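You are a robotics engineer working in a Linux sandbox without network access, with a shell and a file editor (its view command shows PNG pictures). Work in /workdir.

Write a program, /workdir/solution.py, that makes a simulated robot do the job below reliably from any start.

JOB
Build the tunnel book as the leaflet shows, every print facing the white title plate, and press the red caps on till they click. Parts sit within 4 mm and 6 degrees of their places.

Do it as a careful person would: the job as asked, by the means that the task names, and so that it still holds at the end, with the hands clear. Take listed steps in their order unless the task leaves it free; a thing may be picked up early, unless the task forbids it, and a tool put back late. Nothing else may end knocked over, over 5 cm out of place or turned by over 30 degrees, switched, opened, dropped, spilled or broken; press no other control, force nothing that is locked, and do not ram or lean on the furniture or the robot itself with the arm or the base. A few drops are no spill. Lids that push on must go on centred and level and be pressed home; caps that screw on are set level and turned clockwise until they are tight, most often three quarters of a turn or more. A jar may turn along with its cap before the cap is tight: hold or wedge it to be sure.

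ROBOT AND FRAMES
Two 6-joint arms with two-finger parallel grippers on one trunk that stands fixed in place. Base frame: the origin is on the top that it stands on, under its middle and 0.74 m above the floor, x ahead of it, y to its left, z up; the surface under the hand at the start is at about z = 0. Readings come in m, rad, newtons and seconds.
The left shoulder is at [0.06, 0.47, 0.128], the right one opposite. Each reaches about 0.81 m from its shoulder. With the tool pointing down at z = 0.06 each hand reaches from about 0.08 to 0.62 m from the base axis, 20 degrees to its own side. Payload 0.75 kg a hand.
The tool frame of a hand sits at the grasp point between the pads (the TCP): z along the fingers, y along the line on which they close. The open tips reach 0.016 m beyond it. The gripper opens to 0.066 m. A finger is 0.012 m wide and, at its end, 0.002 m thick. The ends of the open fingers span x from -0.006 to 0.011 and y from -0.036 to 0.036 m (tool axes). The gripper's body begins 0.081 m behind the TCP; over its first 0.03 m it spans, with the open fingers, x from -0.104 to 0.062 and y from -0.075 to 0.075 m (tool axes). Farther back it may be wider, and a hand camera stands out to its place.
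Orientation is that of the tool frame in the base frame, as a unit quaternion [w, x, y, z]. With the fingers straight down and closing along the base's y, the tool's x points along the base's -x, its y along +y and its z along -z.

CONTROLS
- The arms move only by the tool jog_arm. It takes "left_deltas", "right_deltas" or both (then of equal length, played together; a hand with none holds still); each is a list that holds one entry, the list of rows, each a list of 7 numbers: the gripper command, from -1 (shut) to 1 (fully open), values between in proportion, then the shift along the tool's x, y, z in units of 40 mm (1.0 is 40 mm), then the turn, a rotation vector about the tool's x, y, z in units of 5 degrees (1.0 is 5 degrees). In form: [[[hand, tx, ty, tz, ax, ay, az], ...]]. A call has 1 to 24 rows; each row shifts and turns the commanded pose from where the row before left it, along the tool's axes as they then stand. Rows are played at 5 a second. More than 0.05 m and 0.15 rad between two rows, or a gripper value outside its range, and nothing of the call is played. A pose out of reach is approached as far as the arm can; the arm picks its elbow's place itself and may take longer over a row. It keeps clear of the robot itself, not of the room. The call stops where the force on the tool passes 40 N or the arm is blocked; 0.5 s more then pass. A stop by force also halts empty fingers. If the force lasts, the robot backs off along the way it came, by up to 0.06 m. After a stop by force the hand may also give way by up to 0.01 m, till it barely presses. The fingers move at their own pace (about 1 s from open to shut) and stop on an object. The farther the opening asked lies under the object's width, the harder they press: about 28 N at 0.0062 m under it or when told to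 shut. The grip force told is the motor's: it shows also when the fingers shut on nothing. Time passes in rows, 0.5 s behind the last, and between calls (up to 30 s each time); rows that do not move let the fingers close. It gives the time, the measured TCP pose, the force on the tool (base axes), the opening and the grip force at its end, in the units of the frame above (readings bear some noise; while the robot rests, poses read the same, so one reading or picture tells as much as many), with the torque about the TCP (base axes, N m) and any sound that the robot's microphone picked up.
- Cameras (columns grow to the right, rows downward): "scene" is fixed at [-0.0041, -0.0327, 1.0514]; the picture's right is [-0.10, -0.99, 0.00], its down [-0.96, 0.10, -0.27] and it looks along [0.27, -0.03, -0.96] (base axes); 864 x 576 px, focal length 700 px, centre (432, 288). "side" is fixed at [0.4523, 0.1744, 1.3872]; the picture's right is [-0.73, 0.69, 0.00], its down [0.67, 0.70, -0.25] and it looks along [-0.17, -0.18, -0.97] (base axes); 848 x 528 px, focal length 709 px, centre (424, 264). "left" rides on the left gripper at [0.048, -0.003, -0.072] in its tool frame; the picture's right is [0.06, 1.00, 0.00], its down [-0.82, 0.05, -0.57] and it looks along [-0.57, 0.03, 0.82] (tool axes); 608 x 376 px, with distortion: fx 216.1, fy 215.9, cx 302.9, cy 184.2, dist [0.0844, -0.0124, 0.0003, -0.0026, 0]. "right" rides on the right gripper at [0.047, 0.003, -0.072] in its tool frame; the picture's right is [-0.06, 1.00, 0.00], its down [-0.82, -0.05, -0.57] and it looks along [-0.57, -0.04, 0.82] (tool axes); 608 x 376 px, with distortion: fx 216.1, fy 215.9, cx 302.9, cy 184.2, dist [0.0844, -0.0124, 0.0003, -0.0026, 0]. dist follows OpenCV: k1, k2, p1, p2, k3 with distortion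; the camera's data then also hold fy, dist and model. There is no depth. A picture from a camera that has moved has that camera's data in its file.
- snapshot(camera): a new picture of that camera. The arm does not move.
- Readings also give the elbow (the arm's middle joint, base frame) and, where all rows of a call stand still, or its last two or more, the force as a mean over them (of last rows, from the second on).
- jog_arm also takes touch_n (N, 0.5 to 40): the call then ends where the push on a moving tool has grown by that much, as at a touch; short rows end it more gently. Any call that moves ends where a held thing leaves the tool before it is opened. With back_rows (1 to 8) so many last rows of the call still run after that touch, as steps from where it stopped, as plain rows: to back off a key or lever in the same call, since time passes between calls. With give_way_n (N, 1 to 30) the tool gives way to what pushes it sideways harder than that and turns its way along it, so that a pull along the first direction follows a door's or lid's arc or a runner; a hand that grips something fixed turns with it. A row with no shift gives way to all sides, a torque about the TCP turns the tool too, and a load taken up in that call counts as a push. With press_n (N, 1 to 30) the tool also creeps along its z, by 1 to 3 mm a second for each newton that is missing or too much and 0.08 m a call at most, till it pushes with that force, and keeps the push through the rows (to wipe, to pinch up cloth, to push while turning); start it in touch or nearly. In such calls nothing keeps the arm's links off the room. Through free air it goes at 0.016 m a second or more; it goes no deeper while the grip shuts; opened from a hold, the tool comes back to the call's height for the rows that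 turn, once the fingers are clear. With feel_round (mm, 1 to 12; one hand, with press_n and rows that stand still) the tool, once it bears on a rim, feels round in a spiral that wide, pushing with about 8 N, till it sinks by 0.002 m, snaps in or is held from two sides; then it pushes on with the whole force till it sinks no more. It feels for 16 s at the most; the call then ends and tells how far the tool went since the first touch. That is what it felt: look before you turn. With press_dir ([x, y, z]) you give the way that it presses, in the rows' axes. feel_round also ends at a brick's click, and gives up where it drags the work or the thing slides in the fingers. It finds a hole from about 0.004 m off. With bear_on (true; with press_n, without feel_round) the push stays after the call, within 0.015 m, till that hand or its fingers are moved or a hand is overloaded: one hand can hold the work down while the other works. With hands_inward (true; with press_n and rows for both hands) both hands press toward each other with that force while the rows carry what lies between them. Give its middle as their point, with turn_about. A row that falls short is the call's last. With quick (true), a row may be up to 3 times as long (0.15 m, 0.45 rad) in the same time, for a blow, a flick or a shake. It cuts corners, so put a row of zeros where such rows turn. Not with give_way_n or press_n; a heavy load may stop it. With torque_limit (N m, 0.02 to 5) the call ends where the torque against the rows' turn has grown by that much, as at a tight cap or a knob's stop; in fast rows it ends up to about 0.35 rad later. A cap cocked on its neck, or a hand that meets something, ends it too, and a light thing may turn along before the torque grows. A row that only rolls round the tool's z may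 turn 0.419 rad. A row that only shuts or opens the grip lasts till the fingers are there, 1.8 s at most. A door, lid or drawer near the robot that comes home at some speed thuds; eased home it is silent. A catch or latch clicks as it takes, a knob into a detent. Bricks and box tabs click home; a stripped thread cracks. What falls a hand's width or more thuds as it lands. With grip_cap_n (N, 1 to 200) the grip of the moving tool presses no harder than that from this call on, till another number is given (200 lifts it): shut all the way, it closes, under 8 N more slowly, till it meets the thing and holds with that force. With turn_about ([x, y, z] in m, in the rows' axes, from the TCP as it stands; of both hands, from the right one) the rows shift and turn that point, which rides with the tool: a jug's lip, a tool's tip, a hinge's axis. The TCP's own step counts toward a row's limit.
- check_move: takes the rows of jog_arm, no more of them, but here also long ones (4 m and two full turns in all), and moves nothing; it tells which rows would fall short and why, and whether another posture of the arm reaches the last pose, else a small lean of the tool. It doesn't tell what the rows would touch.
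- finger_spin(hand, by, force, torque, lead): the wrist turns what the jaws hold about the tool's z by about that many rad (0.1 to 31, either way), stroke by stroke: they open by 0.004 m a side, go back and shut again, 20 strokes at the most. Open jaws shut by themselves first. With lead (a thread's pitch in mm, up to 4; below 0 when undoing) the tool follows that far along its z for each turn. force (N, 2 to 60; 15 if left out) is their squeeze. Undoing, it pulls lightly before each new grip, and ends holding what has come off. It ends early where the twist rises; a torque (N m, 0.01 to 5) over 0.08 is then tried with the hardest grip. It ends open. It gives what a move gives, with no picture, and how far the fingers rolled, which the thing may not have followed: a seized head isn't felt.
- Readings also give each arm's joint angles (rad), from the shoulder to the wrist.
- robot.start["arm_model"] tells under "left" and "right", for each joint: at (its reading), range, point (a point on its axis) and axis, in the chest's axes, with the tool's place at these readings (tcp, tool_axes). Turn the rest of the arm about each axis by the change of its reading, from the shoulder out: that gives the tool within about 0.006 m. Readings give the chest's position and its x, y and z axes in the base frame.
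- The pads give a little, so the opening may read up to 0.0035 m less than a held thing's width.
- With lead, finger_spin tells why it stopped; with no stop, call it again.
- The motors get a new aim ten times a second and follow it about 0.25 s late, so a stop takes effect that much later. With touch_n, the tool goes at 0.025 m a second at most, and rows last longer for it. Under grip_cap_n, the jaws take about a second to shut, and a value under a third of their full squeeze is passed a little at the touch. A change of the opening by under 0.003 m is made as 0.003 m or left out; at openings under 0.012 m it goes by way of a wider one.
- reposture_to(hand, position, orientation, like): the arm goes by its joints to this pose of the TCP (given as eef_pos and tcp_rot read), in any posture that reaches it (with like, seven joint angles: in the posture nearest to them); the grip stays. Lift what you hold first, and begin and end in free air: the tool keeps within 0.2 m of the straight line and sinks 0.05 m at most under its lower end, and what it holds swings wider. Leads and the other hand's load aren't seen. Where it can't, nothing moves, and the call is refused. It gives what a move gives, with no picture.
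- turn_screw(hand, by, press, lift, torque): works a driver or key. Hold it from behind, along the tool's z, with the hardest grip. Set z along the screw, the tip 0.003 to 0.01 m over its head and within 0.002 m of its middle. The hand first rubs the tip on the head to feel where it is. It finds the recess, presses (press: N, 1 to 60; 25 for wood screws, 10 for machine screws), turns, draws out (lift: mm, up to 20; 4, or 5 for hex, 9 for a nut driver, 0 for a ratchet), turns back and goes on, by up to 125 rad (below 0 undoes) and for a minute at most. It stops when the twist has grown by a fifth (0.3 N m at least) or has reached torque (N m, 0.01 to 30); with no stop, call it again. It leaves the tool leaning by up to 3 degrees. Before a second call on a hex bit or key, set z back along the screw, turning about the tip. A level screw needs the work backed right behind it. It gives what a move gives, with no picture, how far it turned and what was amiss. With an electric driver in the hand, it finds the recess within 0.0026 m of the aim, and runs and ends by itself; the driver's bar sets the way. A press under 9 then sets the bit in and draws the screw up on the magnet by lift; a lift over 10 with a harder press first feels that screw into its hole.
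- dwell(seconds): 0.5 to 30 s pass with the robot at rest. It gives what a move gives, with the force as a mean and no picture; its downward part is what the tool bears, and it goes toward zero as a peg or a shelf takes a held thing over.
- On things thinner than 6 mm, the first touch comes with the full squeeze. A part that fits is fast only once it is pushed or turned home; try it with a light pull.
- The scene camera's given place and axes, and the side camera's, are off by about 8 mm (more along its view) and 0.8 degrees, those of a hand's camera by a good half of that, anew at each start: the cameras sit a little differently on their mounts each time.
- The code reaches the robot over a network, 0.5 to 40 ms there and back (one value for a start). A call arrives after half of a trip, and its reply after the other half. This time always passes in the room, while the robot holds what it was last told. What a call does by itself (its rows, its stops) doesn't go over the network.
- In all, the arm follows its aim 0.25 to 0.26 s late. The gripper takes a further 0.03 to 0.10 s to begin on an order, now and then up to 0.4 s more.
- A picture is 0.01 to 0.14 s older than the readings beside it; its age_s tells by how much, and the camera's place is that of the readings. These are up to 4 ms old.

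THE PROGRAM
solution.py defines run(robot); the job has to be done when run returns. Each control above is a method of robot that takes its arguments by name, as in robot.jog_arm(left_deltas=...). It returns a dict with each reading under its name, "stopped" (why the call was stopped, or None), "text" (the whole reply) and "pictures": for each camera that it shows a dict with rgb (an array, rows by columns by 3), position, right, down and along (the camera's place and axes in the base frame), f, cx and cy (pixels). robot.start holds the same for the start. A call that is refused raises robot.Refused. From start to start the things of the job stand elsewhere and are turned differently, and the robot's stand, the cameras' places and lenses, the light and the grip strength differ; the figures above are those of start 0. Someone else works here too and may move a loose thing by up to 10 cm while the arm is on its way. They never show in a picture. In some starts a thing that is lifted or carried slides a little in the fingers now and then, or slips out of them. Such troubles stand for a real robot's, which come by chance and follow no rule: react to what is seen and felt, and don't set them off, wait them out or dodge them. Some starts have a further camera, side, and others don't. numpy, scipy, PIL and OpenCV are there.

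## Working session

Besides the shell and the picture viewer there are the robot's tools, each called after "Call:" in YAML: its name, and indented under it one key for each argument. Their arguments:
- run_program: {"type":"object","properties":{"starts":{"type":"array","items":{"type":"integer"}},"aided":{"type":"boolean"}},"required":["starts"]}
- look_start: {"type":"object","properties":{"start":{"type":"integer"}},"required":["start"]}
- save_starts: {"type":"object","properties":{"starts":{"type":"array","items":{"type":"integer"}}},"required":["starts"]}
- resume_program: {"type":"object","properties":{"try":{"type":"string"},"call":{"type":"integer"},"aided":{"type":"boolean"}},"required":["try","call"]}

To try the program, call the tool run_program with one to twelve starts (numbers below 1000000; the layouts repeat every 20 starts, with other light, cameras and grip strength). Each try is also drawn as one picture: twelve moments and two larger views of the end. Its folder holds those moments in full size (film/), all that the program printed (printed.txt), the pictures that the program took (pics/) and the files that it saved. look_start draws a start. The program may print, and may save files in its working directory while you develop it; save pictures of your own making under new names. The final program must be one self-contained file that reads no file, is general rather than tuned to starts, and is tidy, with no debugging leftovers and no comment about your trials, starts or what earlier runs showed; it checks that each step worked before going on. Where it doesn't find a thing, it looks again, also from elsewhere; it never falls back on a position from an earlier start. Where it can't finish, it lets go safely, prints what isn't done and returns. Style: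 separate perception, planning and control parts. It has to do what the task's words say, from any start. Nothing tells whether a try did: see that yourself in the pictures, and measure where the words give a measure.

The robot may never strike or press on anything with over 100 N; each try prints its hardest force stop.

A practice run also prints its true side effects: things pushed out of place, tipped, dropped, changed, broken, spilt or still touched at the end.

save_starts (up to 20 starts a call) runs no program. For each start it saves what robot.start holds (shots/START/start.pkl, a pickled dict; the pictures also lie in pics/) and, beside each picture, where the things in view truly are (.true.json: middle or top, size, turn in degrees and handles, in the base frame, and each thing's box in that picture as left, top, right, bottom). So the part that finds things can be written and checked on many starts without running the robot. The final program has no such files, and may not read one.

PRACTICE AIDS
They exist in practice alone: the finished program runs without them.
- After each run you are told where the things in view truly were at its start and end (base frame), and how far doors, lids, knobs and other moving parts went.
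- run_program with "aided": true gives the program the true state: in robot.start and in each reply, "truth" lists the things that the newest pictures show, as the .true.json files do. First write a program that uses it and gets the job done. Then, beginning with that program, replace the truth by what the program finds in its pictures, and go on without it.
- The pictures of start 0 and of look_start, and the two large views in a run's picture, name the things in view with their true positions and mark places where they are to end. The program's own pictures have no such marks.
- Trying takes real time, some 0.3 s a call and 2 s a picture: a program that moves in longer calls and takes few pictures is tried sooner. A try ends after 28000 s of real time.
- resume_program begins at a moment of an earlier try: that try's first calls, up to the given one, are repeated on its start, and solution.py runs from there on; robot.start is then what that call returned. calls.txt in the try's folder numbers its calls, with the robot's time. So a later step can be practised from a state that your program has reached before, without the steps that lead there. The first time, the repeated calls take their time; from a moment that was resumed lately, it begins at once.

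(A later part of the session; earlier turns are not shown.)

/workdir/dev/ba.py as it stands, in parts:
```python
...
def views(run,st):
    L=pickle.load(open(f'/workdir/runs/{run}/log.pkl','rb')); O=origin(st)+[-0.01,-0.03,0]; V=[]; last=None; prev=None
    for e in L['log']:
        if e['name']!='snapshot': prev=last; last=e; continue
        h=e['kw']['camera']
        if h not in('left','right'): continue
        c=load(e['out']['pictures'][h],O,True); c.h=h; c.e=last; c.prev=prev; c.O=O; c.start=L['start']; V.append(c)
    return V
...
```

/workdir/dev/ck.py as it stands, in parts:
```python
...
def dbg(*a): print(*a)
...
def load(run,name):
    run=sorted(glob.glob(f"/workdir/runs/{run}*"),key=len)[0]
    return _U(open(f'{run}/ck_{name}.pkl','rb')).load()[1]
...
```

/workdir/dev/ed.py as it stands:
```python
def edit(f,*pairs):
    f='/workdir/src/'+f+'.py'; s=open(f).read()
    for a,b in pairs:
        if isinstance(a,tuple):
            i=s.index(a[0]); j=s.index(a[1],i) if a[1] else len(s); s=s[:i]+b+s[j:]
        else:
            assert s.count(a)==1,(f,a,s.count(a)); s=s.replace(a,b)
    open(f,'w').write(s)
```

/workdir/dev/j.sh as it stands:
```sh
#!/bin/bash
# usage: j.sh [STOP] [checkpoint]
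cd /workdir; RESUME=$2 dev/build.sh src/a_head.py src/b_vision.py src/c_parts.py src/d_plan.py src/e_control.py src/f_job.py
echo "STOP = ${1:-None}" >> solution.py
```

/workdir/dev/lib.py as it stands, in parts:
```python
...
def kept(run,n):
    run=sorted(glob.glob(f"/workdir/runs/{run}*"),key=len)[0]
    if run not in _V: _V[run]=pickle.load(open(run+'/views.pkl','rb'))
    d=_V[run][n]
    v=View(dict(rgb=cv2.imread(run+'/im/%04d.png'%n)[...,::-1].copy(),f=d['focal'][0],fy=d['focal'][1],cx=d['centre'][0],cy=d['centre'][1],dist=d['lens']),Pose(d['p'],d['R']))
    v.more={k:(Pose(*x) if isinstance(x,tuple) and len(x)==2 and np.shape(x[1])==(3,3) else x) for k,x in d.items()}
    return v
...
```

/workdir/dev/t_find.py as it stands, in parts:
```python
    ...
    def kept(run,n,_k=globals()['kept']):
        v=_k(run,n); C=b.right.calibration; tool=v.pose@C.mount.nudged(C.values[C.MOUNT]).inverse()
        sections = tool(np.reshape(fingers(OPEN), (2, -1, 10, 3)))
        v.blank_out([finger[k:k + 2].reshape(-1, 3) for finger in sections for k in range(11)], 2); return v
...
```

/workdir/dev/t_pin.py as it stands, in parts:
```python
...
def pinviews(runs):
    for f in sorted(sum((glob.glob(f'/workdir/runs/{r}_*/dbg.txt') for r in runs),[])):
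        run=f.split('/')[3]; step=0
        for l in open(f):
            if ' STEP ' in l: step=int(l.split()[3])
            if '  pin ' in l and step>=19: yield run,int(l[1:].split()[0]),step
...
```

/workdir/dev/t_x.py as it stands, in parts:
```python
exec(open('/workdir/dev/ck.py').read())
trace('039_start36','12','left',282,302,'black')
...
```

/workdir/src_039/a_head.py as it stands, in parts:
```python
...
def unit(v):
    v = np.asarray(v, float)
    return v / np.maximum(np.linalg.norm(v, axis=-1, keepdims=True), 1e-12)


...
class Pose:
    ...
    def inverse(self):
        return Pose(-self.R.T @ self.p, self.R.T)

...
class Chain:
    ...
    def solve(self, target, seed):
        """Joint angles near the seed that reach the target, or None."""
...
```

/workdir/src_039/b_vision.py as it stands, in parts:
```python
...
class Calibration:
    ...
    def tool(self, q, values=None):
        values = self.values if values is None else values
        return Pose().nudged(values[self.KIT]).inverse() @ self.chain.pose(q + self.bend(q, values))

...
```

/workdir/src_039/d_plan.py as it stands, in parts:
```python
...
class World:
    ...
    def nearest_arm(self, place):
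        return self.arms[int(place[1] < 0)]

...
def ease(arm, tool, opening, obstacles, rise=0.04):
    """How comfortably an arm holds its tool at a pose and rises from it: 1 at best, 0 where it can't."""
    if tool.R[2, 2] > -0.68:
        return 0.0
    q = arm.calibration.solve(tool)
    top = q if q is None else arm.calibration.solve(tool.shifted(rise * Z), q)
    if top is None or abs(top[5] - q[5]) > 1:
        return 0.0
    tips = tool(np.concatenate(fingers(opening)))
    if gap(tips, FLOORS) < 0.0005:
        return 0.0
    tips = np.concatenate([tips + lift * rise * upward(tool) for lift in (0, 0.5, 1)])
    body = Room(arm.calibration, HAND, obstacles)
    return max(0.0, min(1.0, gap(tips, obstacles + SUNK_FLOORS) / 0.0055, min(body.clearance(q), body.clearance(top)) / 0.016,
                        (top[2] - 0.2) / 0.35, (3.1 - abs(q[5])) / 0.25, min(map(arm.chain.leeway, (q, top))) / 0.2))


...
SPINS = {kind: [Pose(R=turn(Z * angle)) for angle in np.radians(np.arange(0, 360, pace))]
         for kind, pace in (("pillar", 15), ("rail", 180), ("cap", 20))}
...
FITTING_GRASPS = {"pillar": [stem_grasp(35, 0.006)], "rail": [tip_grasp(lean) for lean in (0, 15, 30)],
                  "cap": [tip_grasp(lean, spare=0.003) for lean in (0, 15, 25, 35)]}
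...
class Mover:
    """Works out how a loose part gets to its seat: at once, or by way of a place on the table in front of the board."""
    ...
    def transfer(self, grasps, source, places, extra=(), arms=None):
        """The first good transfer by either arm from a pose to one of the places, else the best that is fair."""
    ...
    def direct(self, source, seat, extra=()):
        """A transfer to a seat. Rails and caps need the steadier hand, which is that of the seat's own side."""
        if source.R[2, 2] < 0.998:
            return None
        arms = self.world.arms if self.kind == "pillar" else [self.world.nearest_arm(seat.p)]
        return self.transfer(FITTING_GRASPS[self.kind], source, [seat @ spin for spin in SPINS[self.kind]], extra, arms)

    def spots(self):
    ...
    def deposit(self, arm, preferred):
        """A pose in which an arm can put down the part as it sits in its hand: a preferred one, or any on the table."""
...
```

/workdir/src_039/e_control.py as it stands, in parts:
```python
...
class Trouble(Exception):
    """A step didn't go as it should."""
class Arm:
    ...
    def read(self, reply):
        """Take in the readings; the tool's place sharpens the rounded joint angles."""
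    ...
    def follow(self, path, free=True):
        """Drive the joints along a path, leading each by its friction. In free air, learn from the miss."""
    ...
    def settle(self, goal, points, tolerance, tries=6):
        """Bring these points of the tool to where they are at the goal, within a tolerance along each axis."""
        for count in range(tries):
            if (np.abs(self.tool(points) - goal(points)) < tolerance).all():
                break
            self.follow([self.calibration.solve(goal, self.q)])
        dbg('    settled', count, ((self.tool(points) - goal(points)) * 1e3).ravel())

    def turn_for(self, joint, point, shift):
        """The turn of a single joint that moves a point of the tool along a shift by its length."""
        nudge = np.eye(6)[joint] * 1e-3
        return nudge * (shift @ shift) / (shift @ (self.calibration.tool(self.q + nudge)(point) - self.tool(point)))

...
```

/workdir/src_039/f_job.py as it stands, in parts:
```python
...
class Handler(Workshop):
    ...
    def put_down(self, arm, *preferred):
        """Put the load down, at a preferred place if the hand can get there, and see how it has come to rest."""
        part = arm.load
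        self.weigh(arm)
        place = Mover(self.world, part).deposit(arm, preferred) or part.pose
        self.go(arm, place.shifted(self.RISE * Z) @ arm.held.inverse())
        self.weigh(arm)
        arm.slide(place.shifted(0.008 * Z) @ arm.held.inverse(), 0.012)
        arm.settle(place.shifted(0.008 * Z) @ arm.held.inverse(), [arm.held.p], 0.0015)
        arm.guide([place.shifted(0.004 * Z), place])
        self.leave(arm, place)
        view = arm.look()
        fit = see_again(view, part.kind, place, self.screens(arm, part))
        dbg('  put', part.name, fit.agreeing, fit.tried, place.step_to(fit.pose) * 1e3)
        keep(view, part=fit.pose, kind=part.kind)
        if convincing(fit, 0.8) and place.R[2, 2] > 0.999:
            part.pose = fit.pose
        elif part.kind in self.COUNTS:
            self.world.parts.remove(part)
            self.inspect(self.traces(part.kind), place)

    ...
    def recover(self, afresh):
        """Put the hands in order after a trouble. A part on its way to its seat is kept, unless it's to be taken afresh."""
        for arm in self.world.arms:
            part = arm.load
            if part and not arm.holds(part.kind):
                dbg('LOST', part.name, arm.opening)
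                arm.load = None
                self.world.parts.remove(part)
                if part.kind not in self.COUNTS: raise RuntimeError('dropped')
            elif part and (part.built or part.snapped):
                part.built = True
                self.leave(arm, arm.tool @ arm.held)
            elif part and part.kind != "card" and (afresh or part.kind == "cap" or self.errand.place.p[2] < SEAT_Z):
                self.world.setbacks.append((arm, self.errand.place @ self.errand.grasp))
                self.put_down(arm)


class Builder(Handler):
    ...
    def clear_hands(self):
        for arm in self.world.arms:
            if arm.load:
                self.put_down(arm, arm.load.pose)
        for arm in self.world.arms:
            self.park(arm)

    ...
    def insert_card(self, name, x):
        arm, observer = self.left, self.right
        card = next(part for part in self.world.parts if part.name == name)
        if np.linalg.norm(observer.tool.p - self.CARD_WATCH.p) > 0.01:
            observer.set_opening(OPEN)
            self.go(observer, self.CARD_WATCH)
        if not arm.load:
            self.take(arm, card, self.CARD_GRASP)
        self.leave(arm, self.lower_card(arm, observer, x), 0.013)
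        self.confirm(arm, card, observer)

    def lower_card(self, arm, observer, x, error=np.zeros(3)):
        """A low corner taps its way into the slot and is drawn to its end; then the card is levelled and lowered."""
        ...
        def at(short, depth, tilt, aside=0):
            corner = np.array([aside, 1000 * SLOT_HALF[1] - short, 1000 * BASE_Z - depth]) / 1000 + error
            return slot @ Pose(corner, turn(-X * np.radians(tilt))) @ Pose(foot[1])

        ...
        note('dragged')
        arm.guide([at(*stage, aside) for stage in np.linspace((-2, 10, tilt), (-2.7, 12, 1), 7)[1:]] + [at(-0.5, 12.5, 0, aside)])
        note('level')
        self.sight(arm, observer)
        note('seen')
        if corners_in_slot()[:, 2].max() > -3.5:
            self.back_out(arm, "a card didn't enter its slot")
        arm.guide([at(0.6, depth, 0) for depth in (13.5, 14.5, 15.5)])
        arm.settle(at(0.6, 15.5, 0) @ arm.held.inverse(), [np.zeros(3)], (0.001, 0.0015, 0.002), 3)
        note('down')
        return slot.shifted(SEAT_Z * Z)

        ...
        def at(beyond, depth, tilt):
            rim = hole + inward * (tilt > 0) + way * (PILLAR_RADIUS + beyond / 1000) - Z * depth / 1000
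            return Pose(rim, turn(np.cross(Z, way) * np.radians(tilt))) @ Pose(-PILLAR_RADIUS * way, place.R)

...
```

```bash
cd /workdir && cat > dev/t_pilstat.py <<'E'
exec(open('/workdir/dev/ck.py').read())
import sys
rows=[]
for d in sorted(sum([glob.glob(f'/workdir/runs/{p}*') for p in sys.argv[1:]],[])):
    L=open(d+'/dbg.txt').read().split('\n'); V=pickle.load(open(d+'/views.pkl','rb'))
    side=None
    for i,l in enumerate(L):
        if '  go ' in l: side=l.split()[3]; pos=l[l.rindex('['):l.rindex(']')+1]
        if 'dragged [' in l and l.count('[')==3:
            n=int(l[1:].split()[0]); m=max(k for k in V if k<n and 'tool' in V[k])
            p,R=V[m]['tool']; arrs=[np.array(a.split(),float) for a in re.findall(r'\[([-\d. e]+)\]',l[l.index('dragged'):])]
            nxt=[x for x in L[i+1:i+5]]
            get=lambda key:next((x[x.rindex('['):] for x in nxt if key in x),'')
            hp=V[m]['part'][0]
            rows.append((side,int(np.sign(hp[0])),int(np.sign(hp[1])),d[-11:].lstrip('/'),round(float(arrs[0]@R[:,1]),1),round(float(arrs[0]@unit(R[:,2]*(1,1,0))),1),arrs[1],get('upright'),get('lowered'),'TROUBLE' if any('TROUBLE' in x for x in nxt) else ''))
for r in sorted(rows,key=lambda r:r[:4]): print(*r)
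E
python3 dev/t_pilstat.py 038 039 | sed 's/  */ /g'
```

```text
left -1 1 038_start1 1.0 0.0 [ 2.2 -0.1 0.6] [ 1.9 -3.9 -1.3] TROUBLE
left -1 1 038_start1 1.0 0.0 [-0.3 -1.1 -0.6] [ 0.4 -1. -9.8] [ -0. -1.3 -15.2] 
left -1 1 038_start11 1.0 0.0 [ 0.2 -0.2 -1.2] [ 0.1 0.6 -12.7] [ 0.5 -0. -17.2] 
left -1 1 038_start3 1.0 0.0 [ 0.1 -0.7 -0.5] [ 0.5 -0.1 -10.6] [ 0.6 0.2 -15.5] 
left -1 1 038_start5 1.0 0.0 [-1.4 -0. -0.5] [ 1.6 -0.7 -10.5] [ 1.7 -1.3 -14.7] 
left -1 1 038_start6 1.0 0.0 [ 1.3 -0. -0.6] [ 1.1 0.5 -11.1] [ 1.3 0.4 -16.8] 
left -1 1 038_start7 1.0 0.3 [ 0.8 0.5 -0.7] [ 1.4 0.5 -10.4] [ 1.4 0.5 -16.7] 
left -1 1 039_start28 -0.9 -0.6 [ 0.5 0.2 -0.7] [ -0.8 0.3 -11.3] [ -0.5 0.5 -17.7] 
left 1 1 038_start1 0.5 -0.9 [-2. -1.9 -1.1] [ -0.4 -1. -10.5] [ -0.3 -1.1 -16.2] 
left 1 1 038_start11 0.5 -0.9 [-0.1 -0.9 -2.4] [ -0.4 0.1 -11.1] [ 0.3 -0.7 -17.8] 
left 1 1 038_start2 0.6 -0.8 [-1.5 -1.7 -0.9] [ -0.2 -1.1 -11. ] [ -0.1 -1.2 -15.8] 
left 1 1 038_start3 0.5 -0.9 [-0.6 -1.4 -3.7] [ -0.4 0.4 -10.8] [ -0.4 -0. -17.1] 
left 1 1 038_start5 0.5 -0.9 [-0.1 0.6 -0.3] [ 1.2 1.5 -9. ] [ 0.7 1.1 -15.8] 
left 1 1 038_start6 0.5 -0.9 [-0.6 -1.2 -1.5] [ -0.4 -0.2 -12.3] [ -0. -0.4 -16.5] 
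left 1 1 038_start7 0.5 -0.9 [-0.5 -1.2 -1.3] [ -0.2 -0.1 -10.9] [ -0.1 -0.1 -17.2] 
left 1 1 039_start20 0.6 -0.8 [ 0.1 0.5 -2.5] [ 0.4 0.9 -12. ] [ 0.4 0.2 -16. ] 
left 1 1 039_start21 0.5 -0.9 [-2.7 -2.3 -1.1] [-0.9 -1.2 -9.3] [ -0.7 -1.8 -16.2] 
left 1 1 039_start24 0.6 -0.8 [-0.7 -1.3 -1.6] [-0. -0.6 -9.6] [ -0.7 -0.8 -16. ] 
left 1 1 039_start26 0.5 -0.9 [-1.1 -0.8 -2.3] [ -0. -0.5 -12.3] [ 0.3 -0.5 -17. ] 
left 1 1 039_start28 0.5 -0.9 [ 0.4 0.9 -0.6] [ 1.3 1.3 -10.5] [ 1.4 0.1 -16.8] 
left 1 1 039_start30 0.6 -0.8 [-0.9 -1. -1.1] [-0.5 0.1 -9.5] [ -0.4 -0.3 -16.8] 
left 1 1 039_start32 0.5 -0.9 [-0.3 0.3 -1.2] [ 0.1 0.5 -9.5] [ 0.2 0.1 -16.4] 
left 1 1 039_start34 0.6 -0.8 [-0.1 -0.2 -2.3] [ 0.1 -0.1 -11.4] [ -0.4 -0.5 -15.6] 
left 1 1 039_start35 0.6 -0.8 [-1. -1.2 -1.7] [-0.7 0.2 -9.7] [ -0.4 0.1 -15. ] 
left 1 1 039_start38 0.5 -0.9 [-1.6 -1.1 -0.6] [ 0.1 -0.5 -9.7] [ -0.8 -0.6 -16.6] 
left 1 1 039_start39 0.6 -0.8 [-1.1 -1.6 -1.4] [ -0.4 0.2 -12.2] [ -0.2 -0.4 -18. ] 
right -1 -1 038_start11 1.0 -0.1 [-0.4 0.6 -1. ] [ 0.6 -0.8 -10.5] [ 0.8 0.4 -15.7] 
right -1 -1 038_start2 0.9 0.0 [-0.6 0.9 -0.1] [-0.1 1.8 -8.5] [ -0.4 1.3 -15.4] 
right -1 -1 038_start3 1.0 -0.1 [ 0.6 0.1 -0.1] [ 0.1 0.9 -9.7] [ -0.1 0.9 -15.1] 
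right -1 -1 038_start5 1.0 -0.1 [ 0.1 -0.1 -0.7] [-0.4 0.9 -9.9] [ -0.4 0.3 -17.2] 
right -1 -1 038_start7 1.0 -0.1 [-0.1 -0.6 -0.6] [ -0.5 -0.2 -10.1] [ -0.4 0. -16.7] 
right -1 -1 039_start20 1.0 -0.3 [ 0.9 0.7 -1.3] [ -0.5 -0. -11.3] [ -0.2 0.3 -17.7] 
right -1 -1 039_start21 0.9 -0.3 [-0. -0.1 -0.6] [ 0.3 -0. -10.4] [ 0.1 0. -16.9] 
right -1 -1 039_start24 0.9 -0.4 [-0. 0.5 -1.7] [ -0.5 0.2 -10.2] [ 0.2 0.7 -16.3] 
right -1 -1 039_start26 0.9 -0.4 [ 0.7 -0.1 -0.4] [-0.1 0.2 -9.7] [ 0.3 0.2 -15.5] 
right -1 -1 039_start28 1.0 0.2 [ 0.4 0.4 -1.5] [ -0.6 1.5 -10.2] [ -0.5 1.1 -17. ] 
right -1 -1 039_start30 0.9 -0.4 [ 0.8 -0.1 -1.3] [ 1.5 1. -9. ] [ 1.4 1.2 -16.3] 
right -1 -1 039_start32 0.9 -0.4 [ 0.8 0.2 -0.7] [ -0. -0.2 -12.1] [ 0.2 -0.5 -16.5] 
right -1 -1 039_start35 0.9 0.3 [-0.1 0.8 -1.5] [ 0.1 1.9 -9.6] [ 0.4 1.6 -17. ] 
right -1 -1 039_start38 1.0 0.1 [ 0.2 -0.1 -0.5] [ 0.4 1.5 -9.3] [ 0.4 1.6 -15. ] 
right -1 -1 039_start39 1.0 -0.3 [-0.3 0.2 -1.4] [-0.5 0.3 -9.4] [ -0.5 0.6 -16.5] 
right -1 1 038_start2 0.2 -1.0 [ 0.5 -0.4 -2.4] [ -0.7 -0.5 -11. ] [ -0.7 0.7 -14.6] 
right -1 1 039_start20 0.1 -1.0 [ 1.8 -0.7 -3. ] [ 1.4 -0.5 -10. ] [ 1.1 -0.4 -17. ] 
right -1 1 039_start21 0.3 -0.9 [ 1.8 -0.5 -1.9] [ 1.5 0.3 -8.1] [ 1.5 0.3 -15.6] 
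right -1 1 039_start24 0.2 1.0 [-2.3 -0.8 -0.7] [ 1.3 0.2 -8.8] [ 1.4 0. -17.3] 
right -1 1 039_start26 0.3 -0.9 [ 1.7 -0.9 -2.9] [ 0.2 0.2 -10.3] [ 1.1 -0.1 -17. ] 
right -1 1 039_start30 0.5 0.9 [ 1.7 -1.4 -1.3] [ 2.6 0.3 -0.8] TROUBLE
right -1 1 039_start30 0.4 0.9 [ 1.3 -1.3 -2.1] [ 1.1 -0.4 -12. ] [ 1.3 -0.3 -18.1] 
right -1 1 039_start32 0.3 -0.9 [ 2.2 -0.7 -1.3] [ 1.3 -0.5 -9.8] [ 1.8 -0.6 -15.6] 
right -1 1 039_start34 0.2 1.0 [ 2.5 -1.5 -3.4] [ 5.6 -0.2 -1.7] TROUBLE
right -1 1 039_start34 0.2 1.0 [ 3. -1.1 -3.9] [ 4.8 0.3 -8.9] [ 5. 0.5 -9.8] TROUBLE
right -1 1 039_start35 0.1 -1.0 [ 2. -1.1 -2.9] [ 1.1 -0.4 -10.7] [ 1.3 -0.4 -16.9] 
right -1 1 039_start38 0.4 -0.9 [ 3.7 -1.9 -1.7] [ 3.3 -0.8 -9.6] [ 3.1 -1.1 -16.1] 
right -1 1 039_start39 0.2 -1.0 [ 1.9 -2.2 -0. ] [ 1.2 -1.3 -8.3] [ 1.3 -0.9 -16.5] 
right 1 -1 038_start1 -0.6 -0.8 [-1.4 0.9 -1.6] [ -0.6 -0.1 -12.9] [ -0.7 0.1 -16.6] 
right 1 -1 038_start11 -0.6 -0.8 [-0.5 1. -3. ] [ 0.5 0.4 -10. ] [ -0.4 1.2 -17.5] 
right 1 -1 038_start2 -0.5 -0.9 [-0.4 1.2 -1.8] [ 0.1 0.6 -11.1] [ -0.7 1.4 -17.3] 
right 1 -1 038_start3 -0.6 -0.8 [-0.6 1.5 -2. ] [ -0.2 1.4 -11.2] [ -0.4 1.6 -16.5] 
right 1 -1 038_start5 -0.6 -0.8 [-1.4 1. -0.8] [-0.4 -0. -8.7] [ -0.6 0.5 -15. ] 
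right 1 -1 038_start7 -0.6 -0.8 [-0.9 1.4 -1.7] [ 0. 0.3 -12.4] [ -0.7 0.9 -17.6] 
right 1 -1 039_start20 -0.5 -0.9 [-1.3 1.2 -1.8] [ -0.7 -0.3 -11. ] [ -0.6 0.1 -17.4] 
right 1 -1 039_start21 -0.6 -0.8 [-1.2 1.5 -0.8] [ -0.3 0.8 -11. ] [ -0.5 0.9 -17.3] 
right 1 -1 039_start24 -0.6 -0.8 [-0.6 1. -2.2] [-0.1 0.2 -9.8] [ -0.4 0.2 -16.6] 
right 1 -1 039_start26 -0.6 -0.8 [-2. 1.4 -0.5] [ 0.2 -0.5 -10.9] [ 0.1 -0.4 -17.2] 
right 1 -1 039_start28 -0.6 -0.8 [-0.1 1.1 -2. ] [ 0.2 -0.4 -11.7] [ -0.1 0.3 -16.3] 
right 1 -1 039_start30 -0.6 -0.8 [-0.8 1.2 -1.9] [-0.5 0.9 -9.3] [ -0.6 0.4 -16.2] 
right 1 -1 039_start32 -0.6 -0.8 [-1.1 1.3 -2.1] [ -0.6 0.6 -12. ] [ -1. 0.5 -17.1] 
right 1 -1 039_start35 -0.5 -0.9 [-2.4 1.9 -1. ] [-1.1 1.2 -9.1] [ -1. 1.1 -17.1] 
right 1 -1 039_start38 -0.6 -0.8 [-2.1 1.7 -0.8] [ 0.4 0.3 -12.1] [ -0.3 0.4 -16.8] 
right 1 -1 039_start39 -0.5 -0.9 [-1.7 1.5 -2.1] [ -0.4 0.5 -10.1] [ -0.4 0.7 -15.3] 
```

```bash
cd /workdir && cat > /tmp/a.py <<'E'
exec(open('/workdir/dev/ck.py').read())
B=load('039_start34','t392'); a=B.right
print(a.tool.R[:,2], (a.tool@a.held).R[:,2], a.held.inverse().R[:,2], a.held.inverse().p)
v=kept('039_start34',393); h=v.more['tool'].inverse()@v.more['part']; print(h.inverse().R[:,2],h.inverse().p)
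E
python3 /tmp/a.py; grep -E "STEP|TROUBLE|put |shift" runs/038_start1/dbg.txt | sed -n '/STEP 13/,$p' | cut -c1-150 | head -40
```

```text
[ 0.72  0.01 -0.69] [-0. -0.  1.] [-0.72 -0.01 -0.7 ] [0.01 0.   0.04]
[-0.78 -0.01 -0.63] [0.01 0.   0.04]
[290 410s] STEP 13 pillar 1 0
[290 410s] shift right pillar [ -20. -150.   18.] [-185.  -188.     0.5] [0. 0. 1.] 0.93
[311 447s] shift right pillar [  40. -150.   18.] [-185.   132.     0.5] [0. 0. 1.] 1.00
[339 493s] shift right pillar [ 100. -150.   18.] [-225.   132.     0.5] [0. 0. 1.] 1.00
[394 580s] STEP 14 pillar 2 0
[394 580s] shift right pillar [-301.2 -211.3    6.7] [-185.  -188.     0.5] [0. 0. 1.] 0.91
[468 702s] TROUBLE a pillar didn't enter its hole
[468 702s] STEP 14 pillar 2 1
[494 729s] STEP 15 pillar 3 0
[528 780s] STEP 16 pillar 4 0
[573 864s] TROUBLE no pillar can be brought to its seat
[573 864s] STEP 16 pillar 4 1
[618 949s] TROUBLE no pillar can be brought to its seat
[618 949s] STEP 16 pillar 4 2
[663 1034s] TROUBLE no pillar can be brought to its seat
[663 1034s] STEP 16 pillar 4 3
[708 1118s] TROUBLE no pillar can be brought to its seat
[708 1118s] STEP 16 pillar 4 4
[754 1201s] TROUBLE no pillar can be brought to its seat
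[754 1201s] STEP 16 pillar 4 5
[799 1283s] TROUBLE no pillar can be brought to its seat
[799 1283s] STEP 16 pillar 4 6
[844 1362s] TROUBLE no pillar can be brought to its seat
[844 1362s] STEP 16 pillar 4 7
[889 1441s] TROUBLE no pillar can be brought to its seat
[889 1441s] STEP 16  0
```

```bash
cd /workdir && cat > /tmp/e.py <<'E'
exec(open('/workdir/dev/ed.py').read())
edit('d_plan',
('''    if tool.R[2, 2] > -0.68:
        return 0.0
''','''    upright = (-tool.R[2, 2] - 0.5) / 0.2
    if upright < 0.1:
        return 0.0
'''),
('''(top[2] - 0.2) / 0.35, (3.1''','''upright, (top[2] - 0.2) / 0.35, (3.1'''),
('''"""A transfer to a seat. Rails and caps need the steadier hand, which is that of the seat's own side."""''','''"""A transfer to a seat, by the steadier hand there: that of the seat's own side."""'''),
('''        arms = self.world.arms if self.kind == "pillar" else [self.world.nearest_arm(seat.p)]
        return self.transfer(FITTING_GRASPS[self.kind], source, [seat @ spin for spin in SPINS[self.kind]], extra, arms)
''','''        places = [seat @ spin for spin in SPINS[self.kind]]
        return self.transfer(FITTING_GRASPS[self.kind], source, places, extra, [self.world.nearest_arm(seat.p)])
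'''))
edit('e_control',
('''    def turn_for(self''','''    def work_in(self, goal, tolerance):
        """Settle the tool against a resistance, and then take back the extra push that this needed."""
        offset = self.offset.copy()
        self.settle(goal, [np.zeros(3)], tolerance, 3)
        self.offset = offset
        self.follow([self.calibration.solve(goal, self.q)], False)

    def turn_for(self'''))
edit('f_job',
('''        arm.settle(at(0.6, 15.5, 0) @ arm.held.inverse(), [np.zeros(3)], (0.001, 0.0015, 0.002), 3)
''','''        arm.work_in(at(0.6, 15.5, 0) @ arm.held.inverse(), (0.001, 0.0015, 0.002))
'''),
('self.lower_card(arm, observer, x), 0.013)','self.lower_card(arm, observer, x))'),
('''                if part.kind not in self.COUNTS: raise RuntimeError('dropped')
''',''),
('''        card = next(part for part in self.world.parts if part.name == name)
''','''        card = next((part for part in self.world.parts if part.name == name), None)
        if not card:
            raise Trouble(f"the {name} card has slipped out of the hand")
'''),
('''        place = Mover(self.world, part).deposit(arm, preferred) or part.pose
''','''        place = part.kind in self.COUNTS and Mover(self.world, part).deposit(arm, preferred) or part.pose
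'''),
('''                self.put_down(arm, arm.load.pose)
''','''                self.put_down(arm)
'''))
E
python3 /tmp/e.py && dev/j.sh && cat > dev/t_slide.py <<'E'
import glob,re,sys,numpy as np
for d in sorted(sum([glob.glob(f'/workdir/runs/{p}*') for p in sys.argv[1:]],[])):
    step=''
    for l in open(d+'/dbg.txt'):
        if 'STEP' in l: step=l[l.index('STEP'):].strip()
        if 'in hand' in l:
            a=np.array(re.findall(r'\[([-\d. e]+)\]',l[l.index('in hand'):])[0].split(),float)
            if np.linalg.norm(a[:3])>3.5 or np.linalg.norm(a[3:])>110: print(d[-11:],step,l.strip()[:l.index(' at ')])
E
python3 dev/t_slide.py 037 038 039 | sed 's/  */ /g' | cut -c1-130 | head -70
```

```text
037_start10 STEP 12 the black card 0 [264 371s] in hand 80 85 [ -0. -3.6 -0.3 -33.5 0.6 0.6]
037_start11 STEP 11 the green card 0 [247 381s] in hand 84 103 [-0.7 4.8 0.8 52.1 7.9 -1.6]
037_start11 STEP 12 the black card 0 [289 432s] in hand 80 93 [ -0.5 -3.6 -1.5 -26. 4.7 -2.6]
037_start11 STEP 19 cap 1 0 [509 752s] in hand 29 32 [ -0.4 -0.1 -4.8 -115.8 22.1 0.6]
037_start11 STEP 20 cap 2 0 [538 790s] in hand 16 32 [-0.5 0.1 -5.5 -0.8 -1.4 -0.2]
037_start11 STEP 20 cap 2 0 [541 794s] in hand 28 33 [ 1. -2.3 0.3 -226.8 -104.1 9.6]
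037_start12 STEP 12 the black card 0 [279 423s] in hand 66 79 [ -1.1 -3.8 1.8 -30.6 12.3 2.6]
037_start12 STEP 14 pillar 2 0 [354 546s] in hand 68 97 [ 3.4 -0.1 -3.4 -0.2 -34.4 0.2]
037_start12 STEP 14 pillar 2 1 [371 564s] in hand 53 108 [ 8.8 -1. -9.1 -10.8 -90.3 -7.6]
037_start12 STEP 14 pillar 2 2 [382 580s] in hand 82 94 [ -6.4 0. 4.9 -0.6 111. -0.1]
037_start13 STEP 9 the blue card 0 [172 256s] in hand 74 99 [ -0.2 10.6 0.4 110.4 5.5 -5.2]
037_start13 STEP 10 the teal card 0 [210 302s] in hand 69 76 [ -1.6 -4. -1.6 -28.7 14.6 -0.6]
037_start15 STEP 10 the teal card 0 [162 234s] in hand 65 72 [ -3. -3.4 -0.6 -33.7 29.9 -1.7]
037_start15 STEP 12 the black card 0 [206 285s] in hand 69 74 [ 0.4 -3.9 0.8 -39.7 -5.9 -3.9]
037_start15 STEP 18 rail 2 0 [482 690s] in hand 65 76 [17.5 0.1 2.1 -4.6 8.8 -0.2]
037_start17 STEP 10 the teal card 0 [246 394s] in hand 62 76 [ -4.8 -1.2 -0.1 -9.8 51.4 -12.2]
037_start17 STEP 11 the green card 0 [275 428s] in hand 60 75 [ 0.1 -3.8 -0.5 -35.6 -1.7 2.8]
037_start17 STEP 13 pillar 1 0 [346 539s] in hand 45 92 [ -0.8 -6.1 -6.1 -56.3 7.7 4.4]
037_start17 STEP 20 cap 2 0 [557 830s] in hand 26 30 [ -0.1 -0.5 -3.6 100.5 -42.6 -5.8]
037_start18 STEP 11 the green card 0 [286 437s] in hand 81 82 [ 0.3 -3.5 -0.6 -32.6 -3.1 0.7]
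/037_start4 STEP 12 the black card 0 [332 525s] in hand 75 84 [ -1. -4.9 1.3 -36.3 9.3 0.7]
/037_start4 STEP 14 pillar 2 0 [433 679s] in hand 65 95 [ 4.1 -0.4 -3.6 -3.2 -29.5 -2.2]
/037_start7 STEP 15 pillar 3 0 [385 576s] in hand 61 84 [-1.3 3.1 -1.6 40.8 9.1 -1.7]
/037_start7 STEP 15 pillar 3 0 [397 585s] in hand 59 67 [ 0.9 -2.6 2.5 -39. -13.3 -0.9]
/037_start7 STEP 19 cap 1 0 [510 739s] in hand 26 35 [ 0.2 -1.1 -6.5 -186.2 56.7 15.2]
/037_start9 STEP 9 the blue card 0 [186 266s] in hand 62 71 [ -1.5 -3.4 -0.5 -32.8 13. 2.6]
/037_start9 STEP 12 the black card 0 [267 361s] in hand 64 72 [ -0.9 -4.2 -0.9 -37.5 9. 0. ]
/037_start9 STEP 14 pillar 2 0 [349 487s] in hand 62 77 [ 5.6 -0.2 -1.6 -6.4 -81. -3.4]
/037_start9 STEP 14 pillar 2 0 [357 494s] in hand 56 59 [-2.5 0.2 2.7 1.3 24.3 0.1]
/037_start9 STEP 16 pillar 4 0 [412 559s] in hand 53 73 [ 2.1 3. -1. 18.6 -20. -5.3]
/037_start9 STEP 20 cap 2 1 [608 871s] in hand 24 35 [ 1.2 0.4 -5.6 78.4 -217.8 1.6]
/037_start9 STEP 20 cap 2 2 [652 944s] in hand 24 33 [ 0.5 -0.1 -4.3 176.3 86.9 -5.8]
/038_start0 STEP 11 the green card 0 [225 337s] in hand 69 81 [ -2.2 -2.8 -1.1 -19.1 22.5 -0.2]
/038_start0 STEP 12 the black card 0 [240 357s] in hand 64 79 [ -0.6 -3.1 -4.1 -24.8 -0.5 0.5]
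/038_start1 STEP 9 the blue card 0 [210 316s] in hand 63 68 [ -0.4 -4.5 -1.2 -41.1 3.3 -1.6]
038_start11 STEP 7 the orange card 0 [128 225s] in hand 86 89 [-0.6 0.8 -4. 4. 4. 8.6]
038_start11 STEP 11 the green card 0 [218 335s] in hand 82 90 [ -0.7 -7.8 -0.5 -94.6 4.2 -4.3]
038_start11 STEP 12 the black card 0 [252 377s] in hand 86 104 [-1.1 5.5 0.8 63.7 11.8 0.4]
038_start12 STEP 11 the green card 0 [249 406s] in hand 75 82 [ -0.6 -7.7 -2.1 -87.5 3. 1.8]
038_start19 STEP 12 the black card 0 [288 406s] in hand 73 91 [ -1.6 -4.5 2.1 -34. 15.2 -1.9]
/038_start2 STEP 8 the purple card 0 [168 259s] in hand 67 70 [ -2.6 -3.1 -0.1 -35.2 27.9 -9.6]
/038_start2 STEP 12 the black card 0 [293 411s] in hand 66 73 [ -1.3 -3.4 -0.3 -32.4 12.8 4.6]
/038_start2 STEP 17 rail 1 0 [535 792s] in hand 53 65 [ 0.3 -0.7 -4.1 -0.5 -18.1 7.9]
/038_start3 STEP 8 the purple card 0 [127 203s] in hand 74 76 [ -2.9 -2.4 -0.1 -26. 29.7 -3.6]
/038_start3 STEP 11 the green card 0 [206 298s] in hand 85 92 [-5.1 1.2 -1. 18.1 48.9 -3.4]
/038_start3 STEP 11 the green card 1 [210 302s] in hand 79 83 [ 5. 1.7 1.8 7. -47.4 10.9]
/038_start3 STEP 11 the green card 1 [218 311s] in hand 60 83 [ -4.1 -1.9 -0.1 -17.7 42.1 -1.9]
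/038_start3 STEP 12 the black card 0 [256 358s] in hand 72 82 [ 0. 3.6 -0.1 40.4 -0. -0.8]
/038_start3 STEP 18 rail 2 1 [532 767s] in hand 59 62 [-5.3 0.5 -1.2 4.5 13.2 -1.1]
/038_start4 STEP 12 the black card 0 [300 445s] in hand 77 86 [ 0.3 -4.5 -1.7 -42.1 -3.7 0.3]
/038_start5 STEP 9 the blue card 0 [215 350s] in hand 77 90 [-4.1 8.2 1.4 90.4 44. 1.9]
/038_start5 STEP 9 the blue card 1 [219 354s] in hand 73 83 [ 3.4 -0.9 0.1 -11.8 -35.9 8.7]
/038_start5 STEP 11 the green card 0 [293 442s] in hand 70 78 [ -1.5 -4.2 -0.4 -41.4 14.8 4.5]
/038_start7 STEP 6 laying out rails and caps 0 [124 212s] in hand 32 32 [ 0.5 -0.2 1.5 -141.5 -39.6 34.7]
/038_start7 STEP 10 the teal card 0 [237 388s] in hand 83 98 [ 0.9 9.1 -2. 82.6 -6.5 -5.3]
/038_start7 STEP 10 the teal card 1 [241 394s] in hand 80 85 [ -0.9 -3.2 3.5 -24.9 8.2 5.2]
/038_start7 STEP 13 pillar 1 0 [347 541s] in hand 68 81 [ 2.2 4.1 -1.7 28.2 -25.4 -6.3]
039_start21 STEP 11 the green card 0 [256 378s] in hand 70 80 [ 3.5 -1.6 0.5 -18.1 -35.7 -1.8]
039_start21 STEP 13 pillar 1 0 [327 483s] in hand 64 84 [ -0.4 -3.3 -1.4 -18.5 4.8 0. ]
039_start21 STEP 19 cap 1 0 [513 734s] in hand 29 32 [ -0.9 -0.3 -0.1 -66.7 88.7 -1.6]
039_start24 STEP 9 the blue card 0 [187 330s] in hand 70 76 [ -0.9 -1.8 -3.3 -18.4 4.5 -14.4]
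039_start24 STEP 11 the green card 0 [255 412s] in hand 67 71 [ 1.2 -3.5 -1. -29.7 -13.4 1.5]
039_start24 STEP 12 the black card 1 [282 444s] in hand 71 81 [ 1.7 7.1 -0.1 70.6 -17.2 -3. ]
039_start24 STEP 17 rail 1 0 [457 702s] in hand 56 62 [-0.5 0.1 -4.2 5.9 24. -0.7]
039_start24 STEP 18 rail 2 0 [490 747s] in hand 52 65 [ 4.6 -0.1 -0.5 1.3 -16.7 2.2]
039_start26 STEP 13 pillar 1 0 [306 459s] in hand 62 81 [ -0.7 -2.7 -2.4 -27.5 6.4 0.7]
039_start30 STEP 8 the purple card 0 [162 261s] in hand 67 74 [ -3.8 -1.7 0.3 -13.7 33.6 -14.7]
039_start30 STEP 11 the green card 1 [255 378s] in hand 78 83 [ 0.6 7.7 0.2 77.8 -6.2 -1.4]
039_start30 STEP 11 the green card 1 [264 388s] in hand 69 81 [ -0.4 -4.3 -1.3 -34.6 3.2 1.4]
039_start30 STEP 13 pillar 1 0 [307 445s] in hand 50 73 [ 0.2 3.3 -1.5 -22.5 -3.3 -2.1]
```

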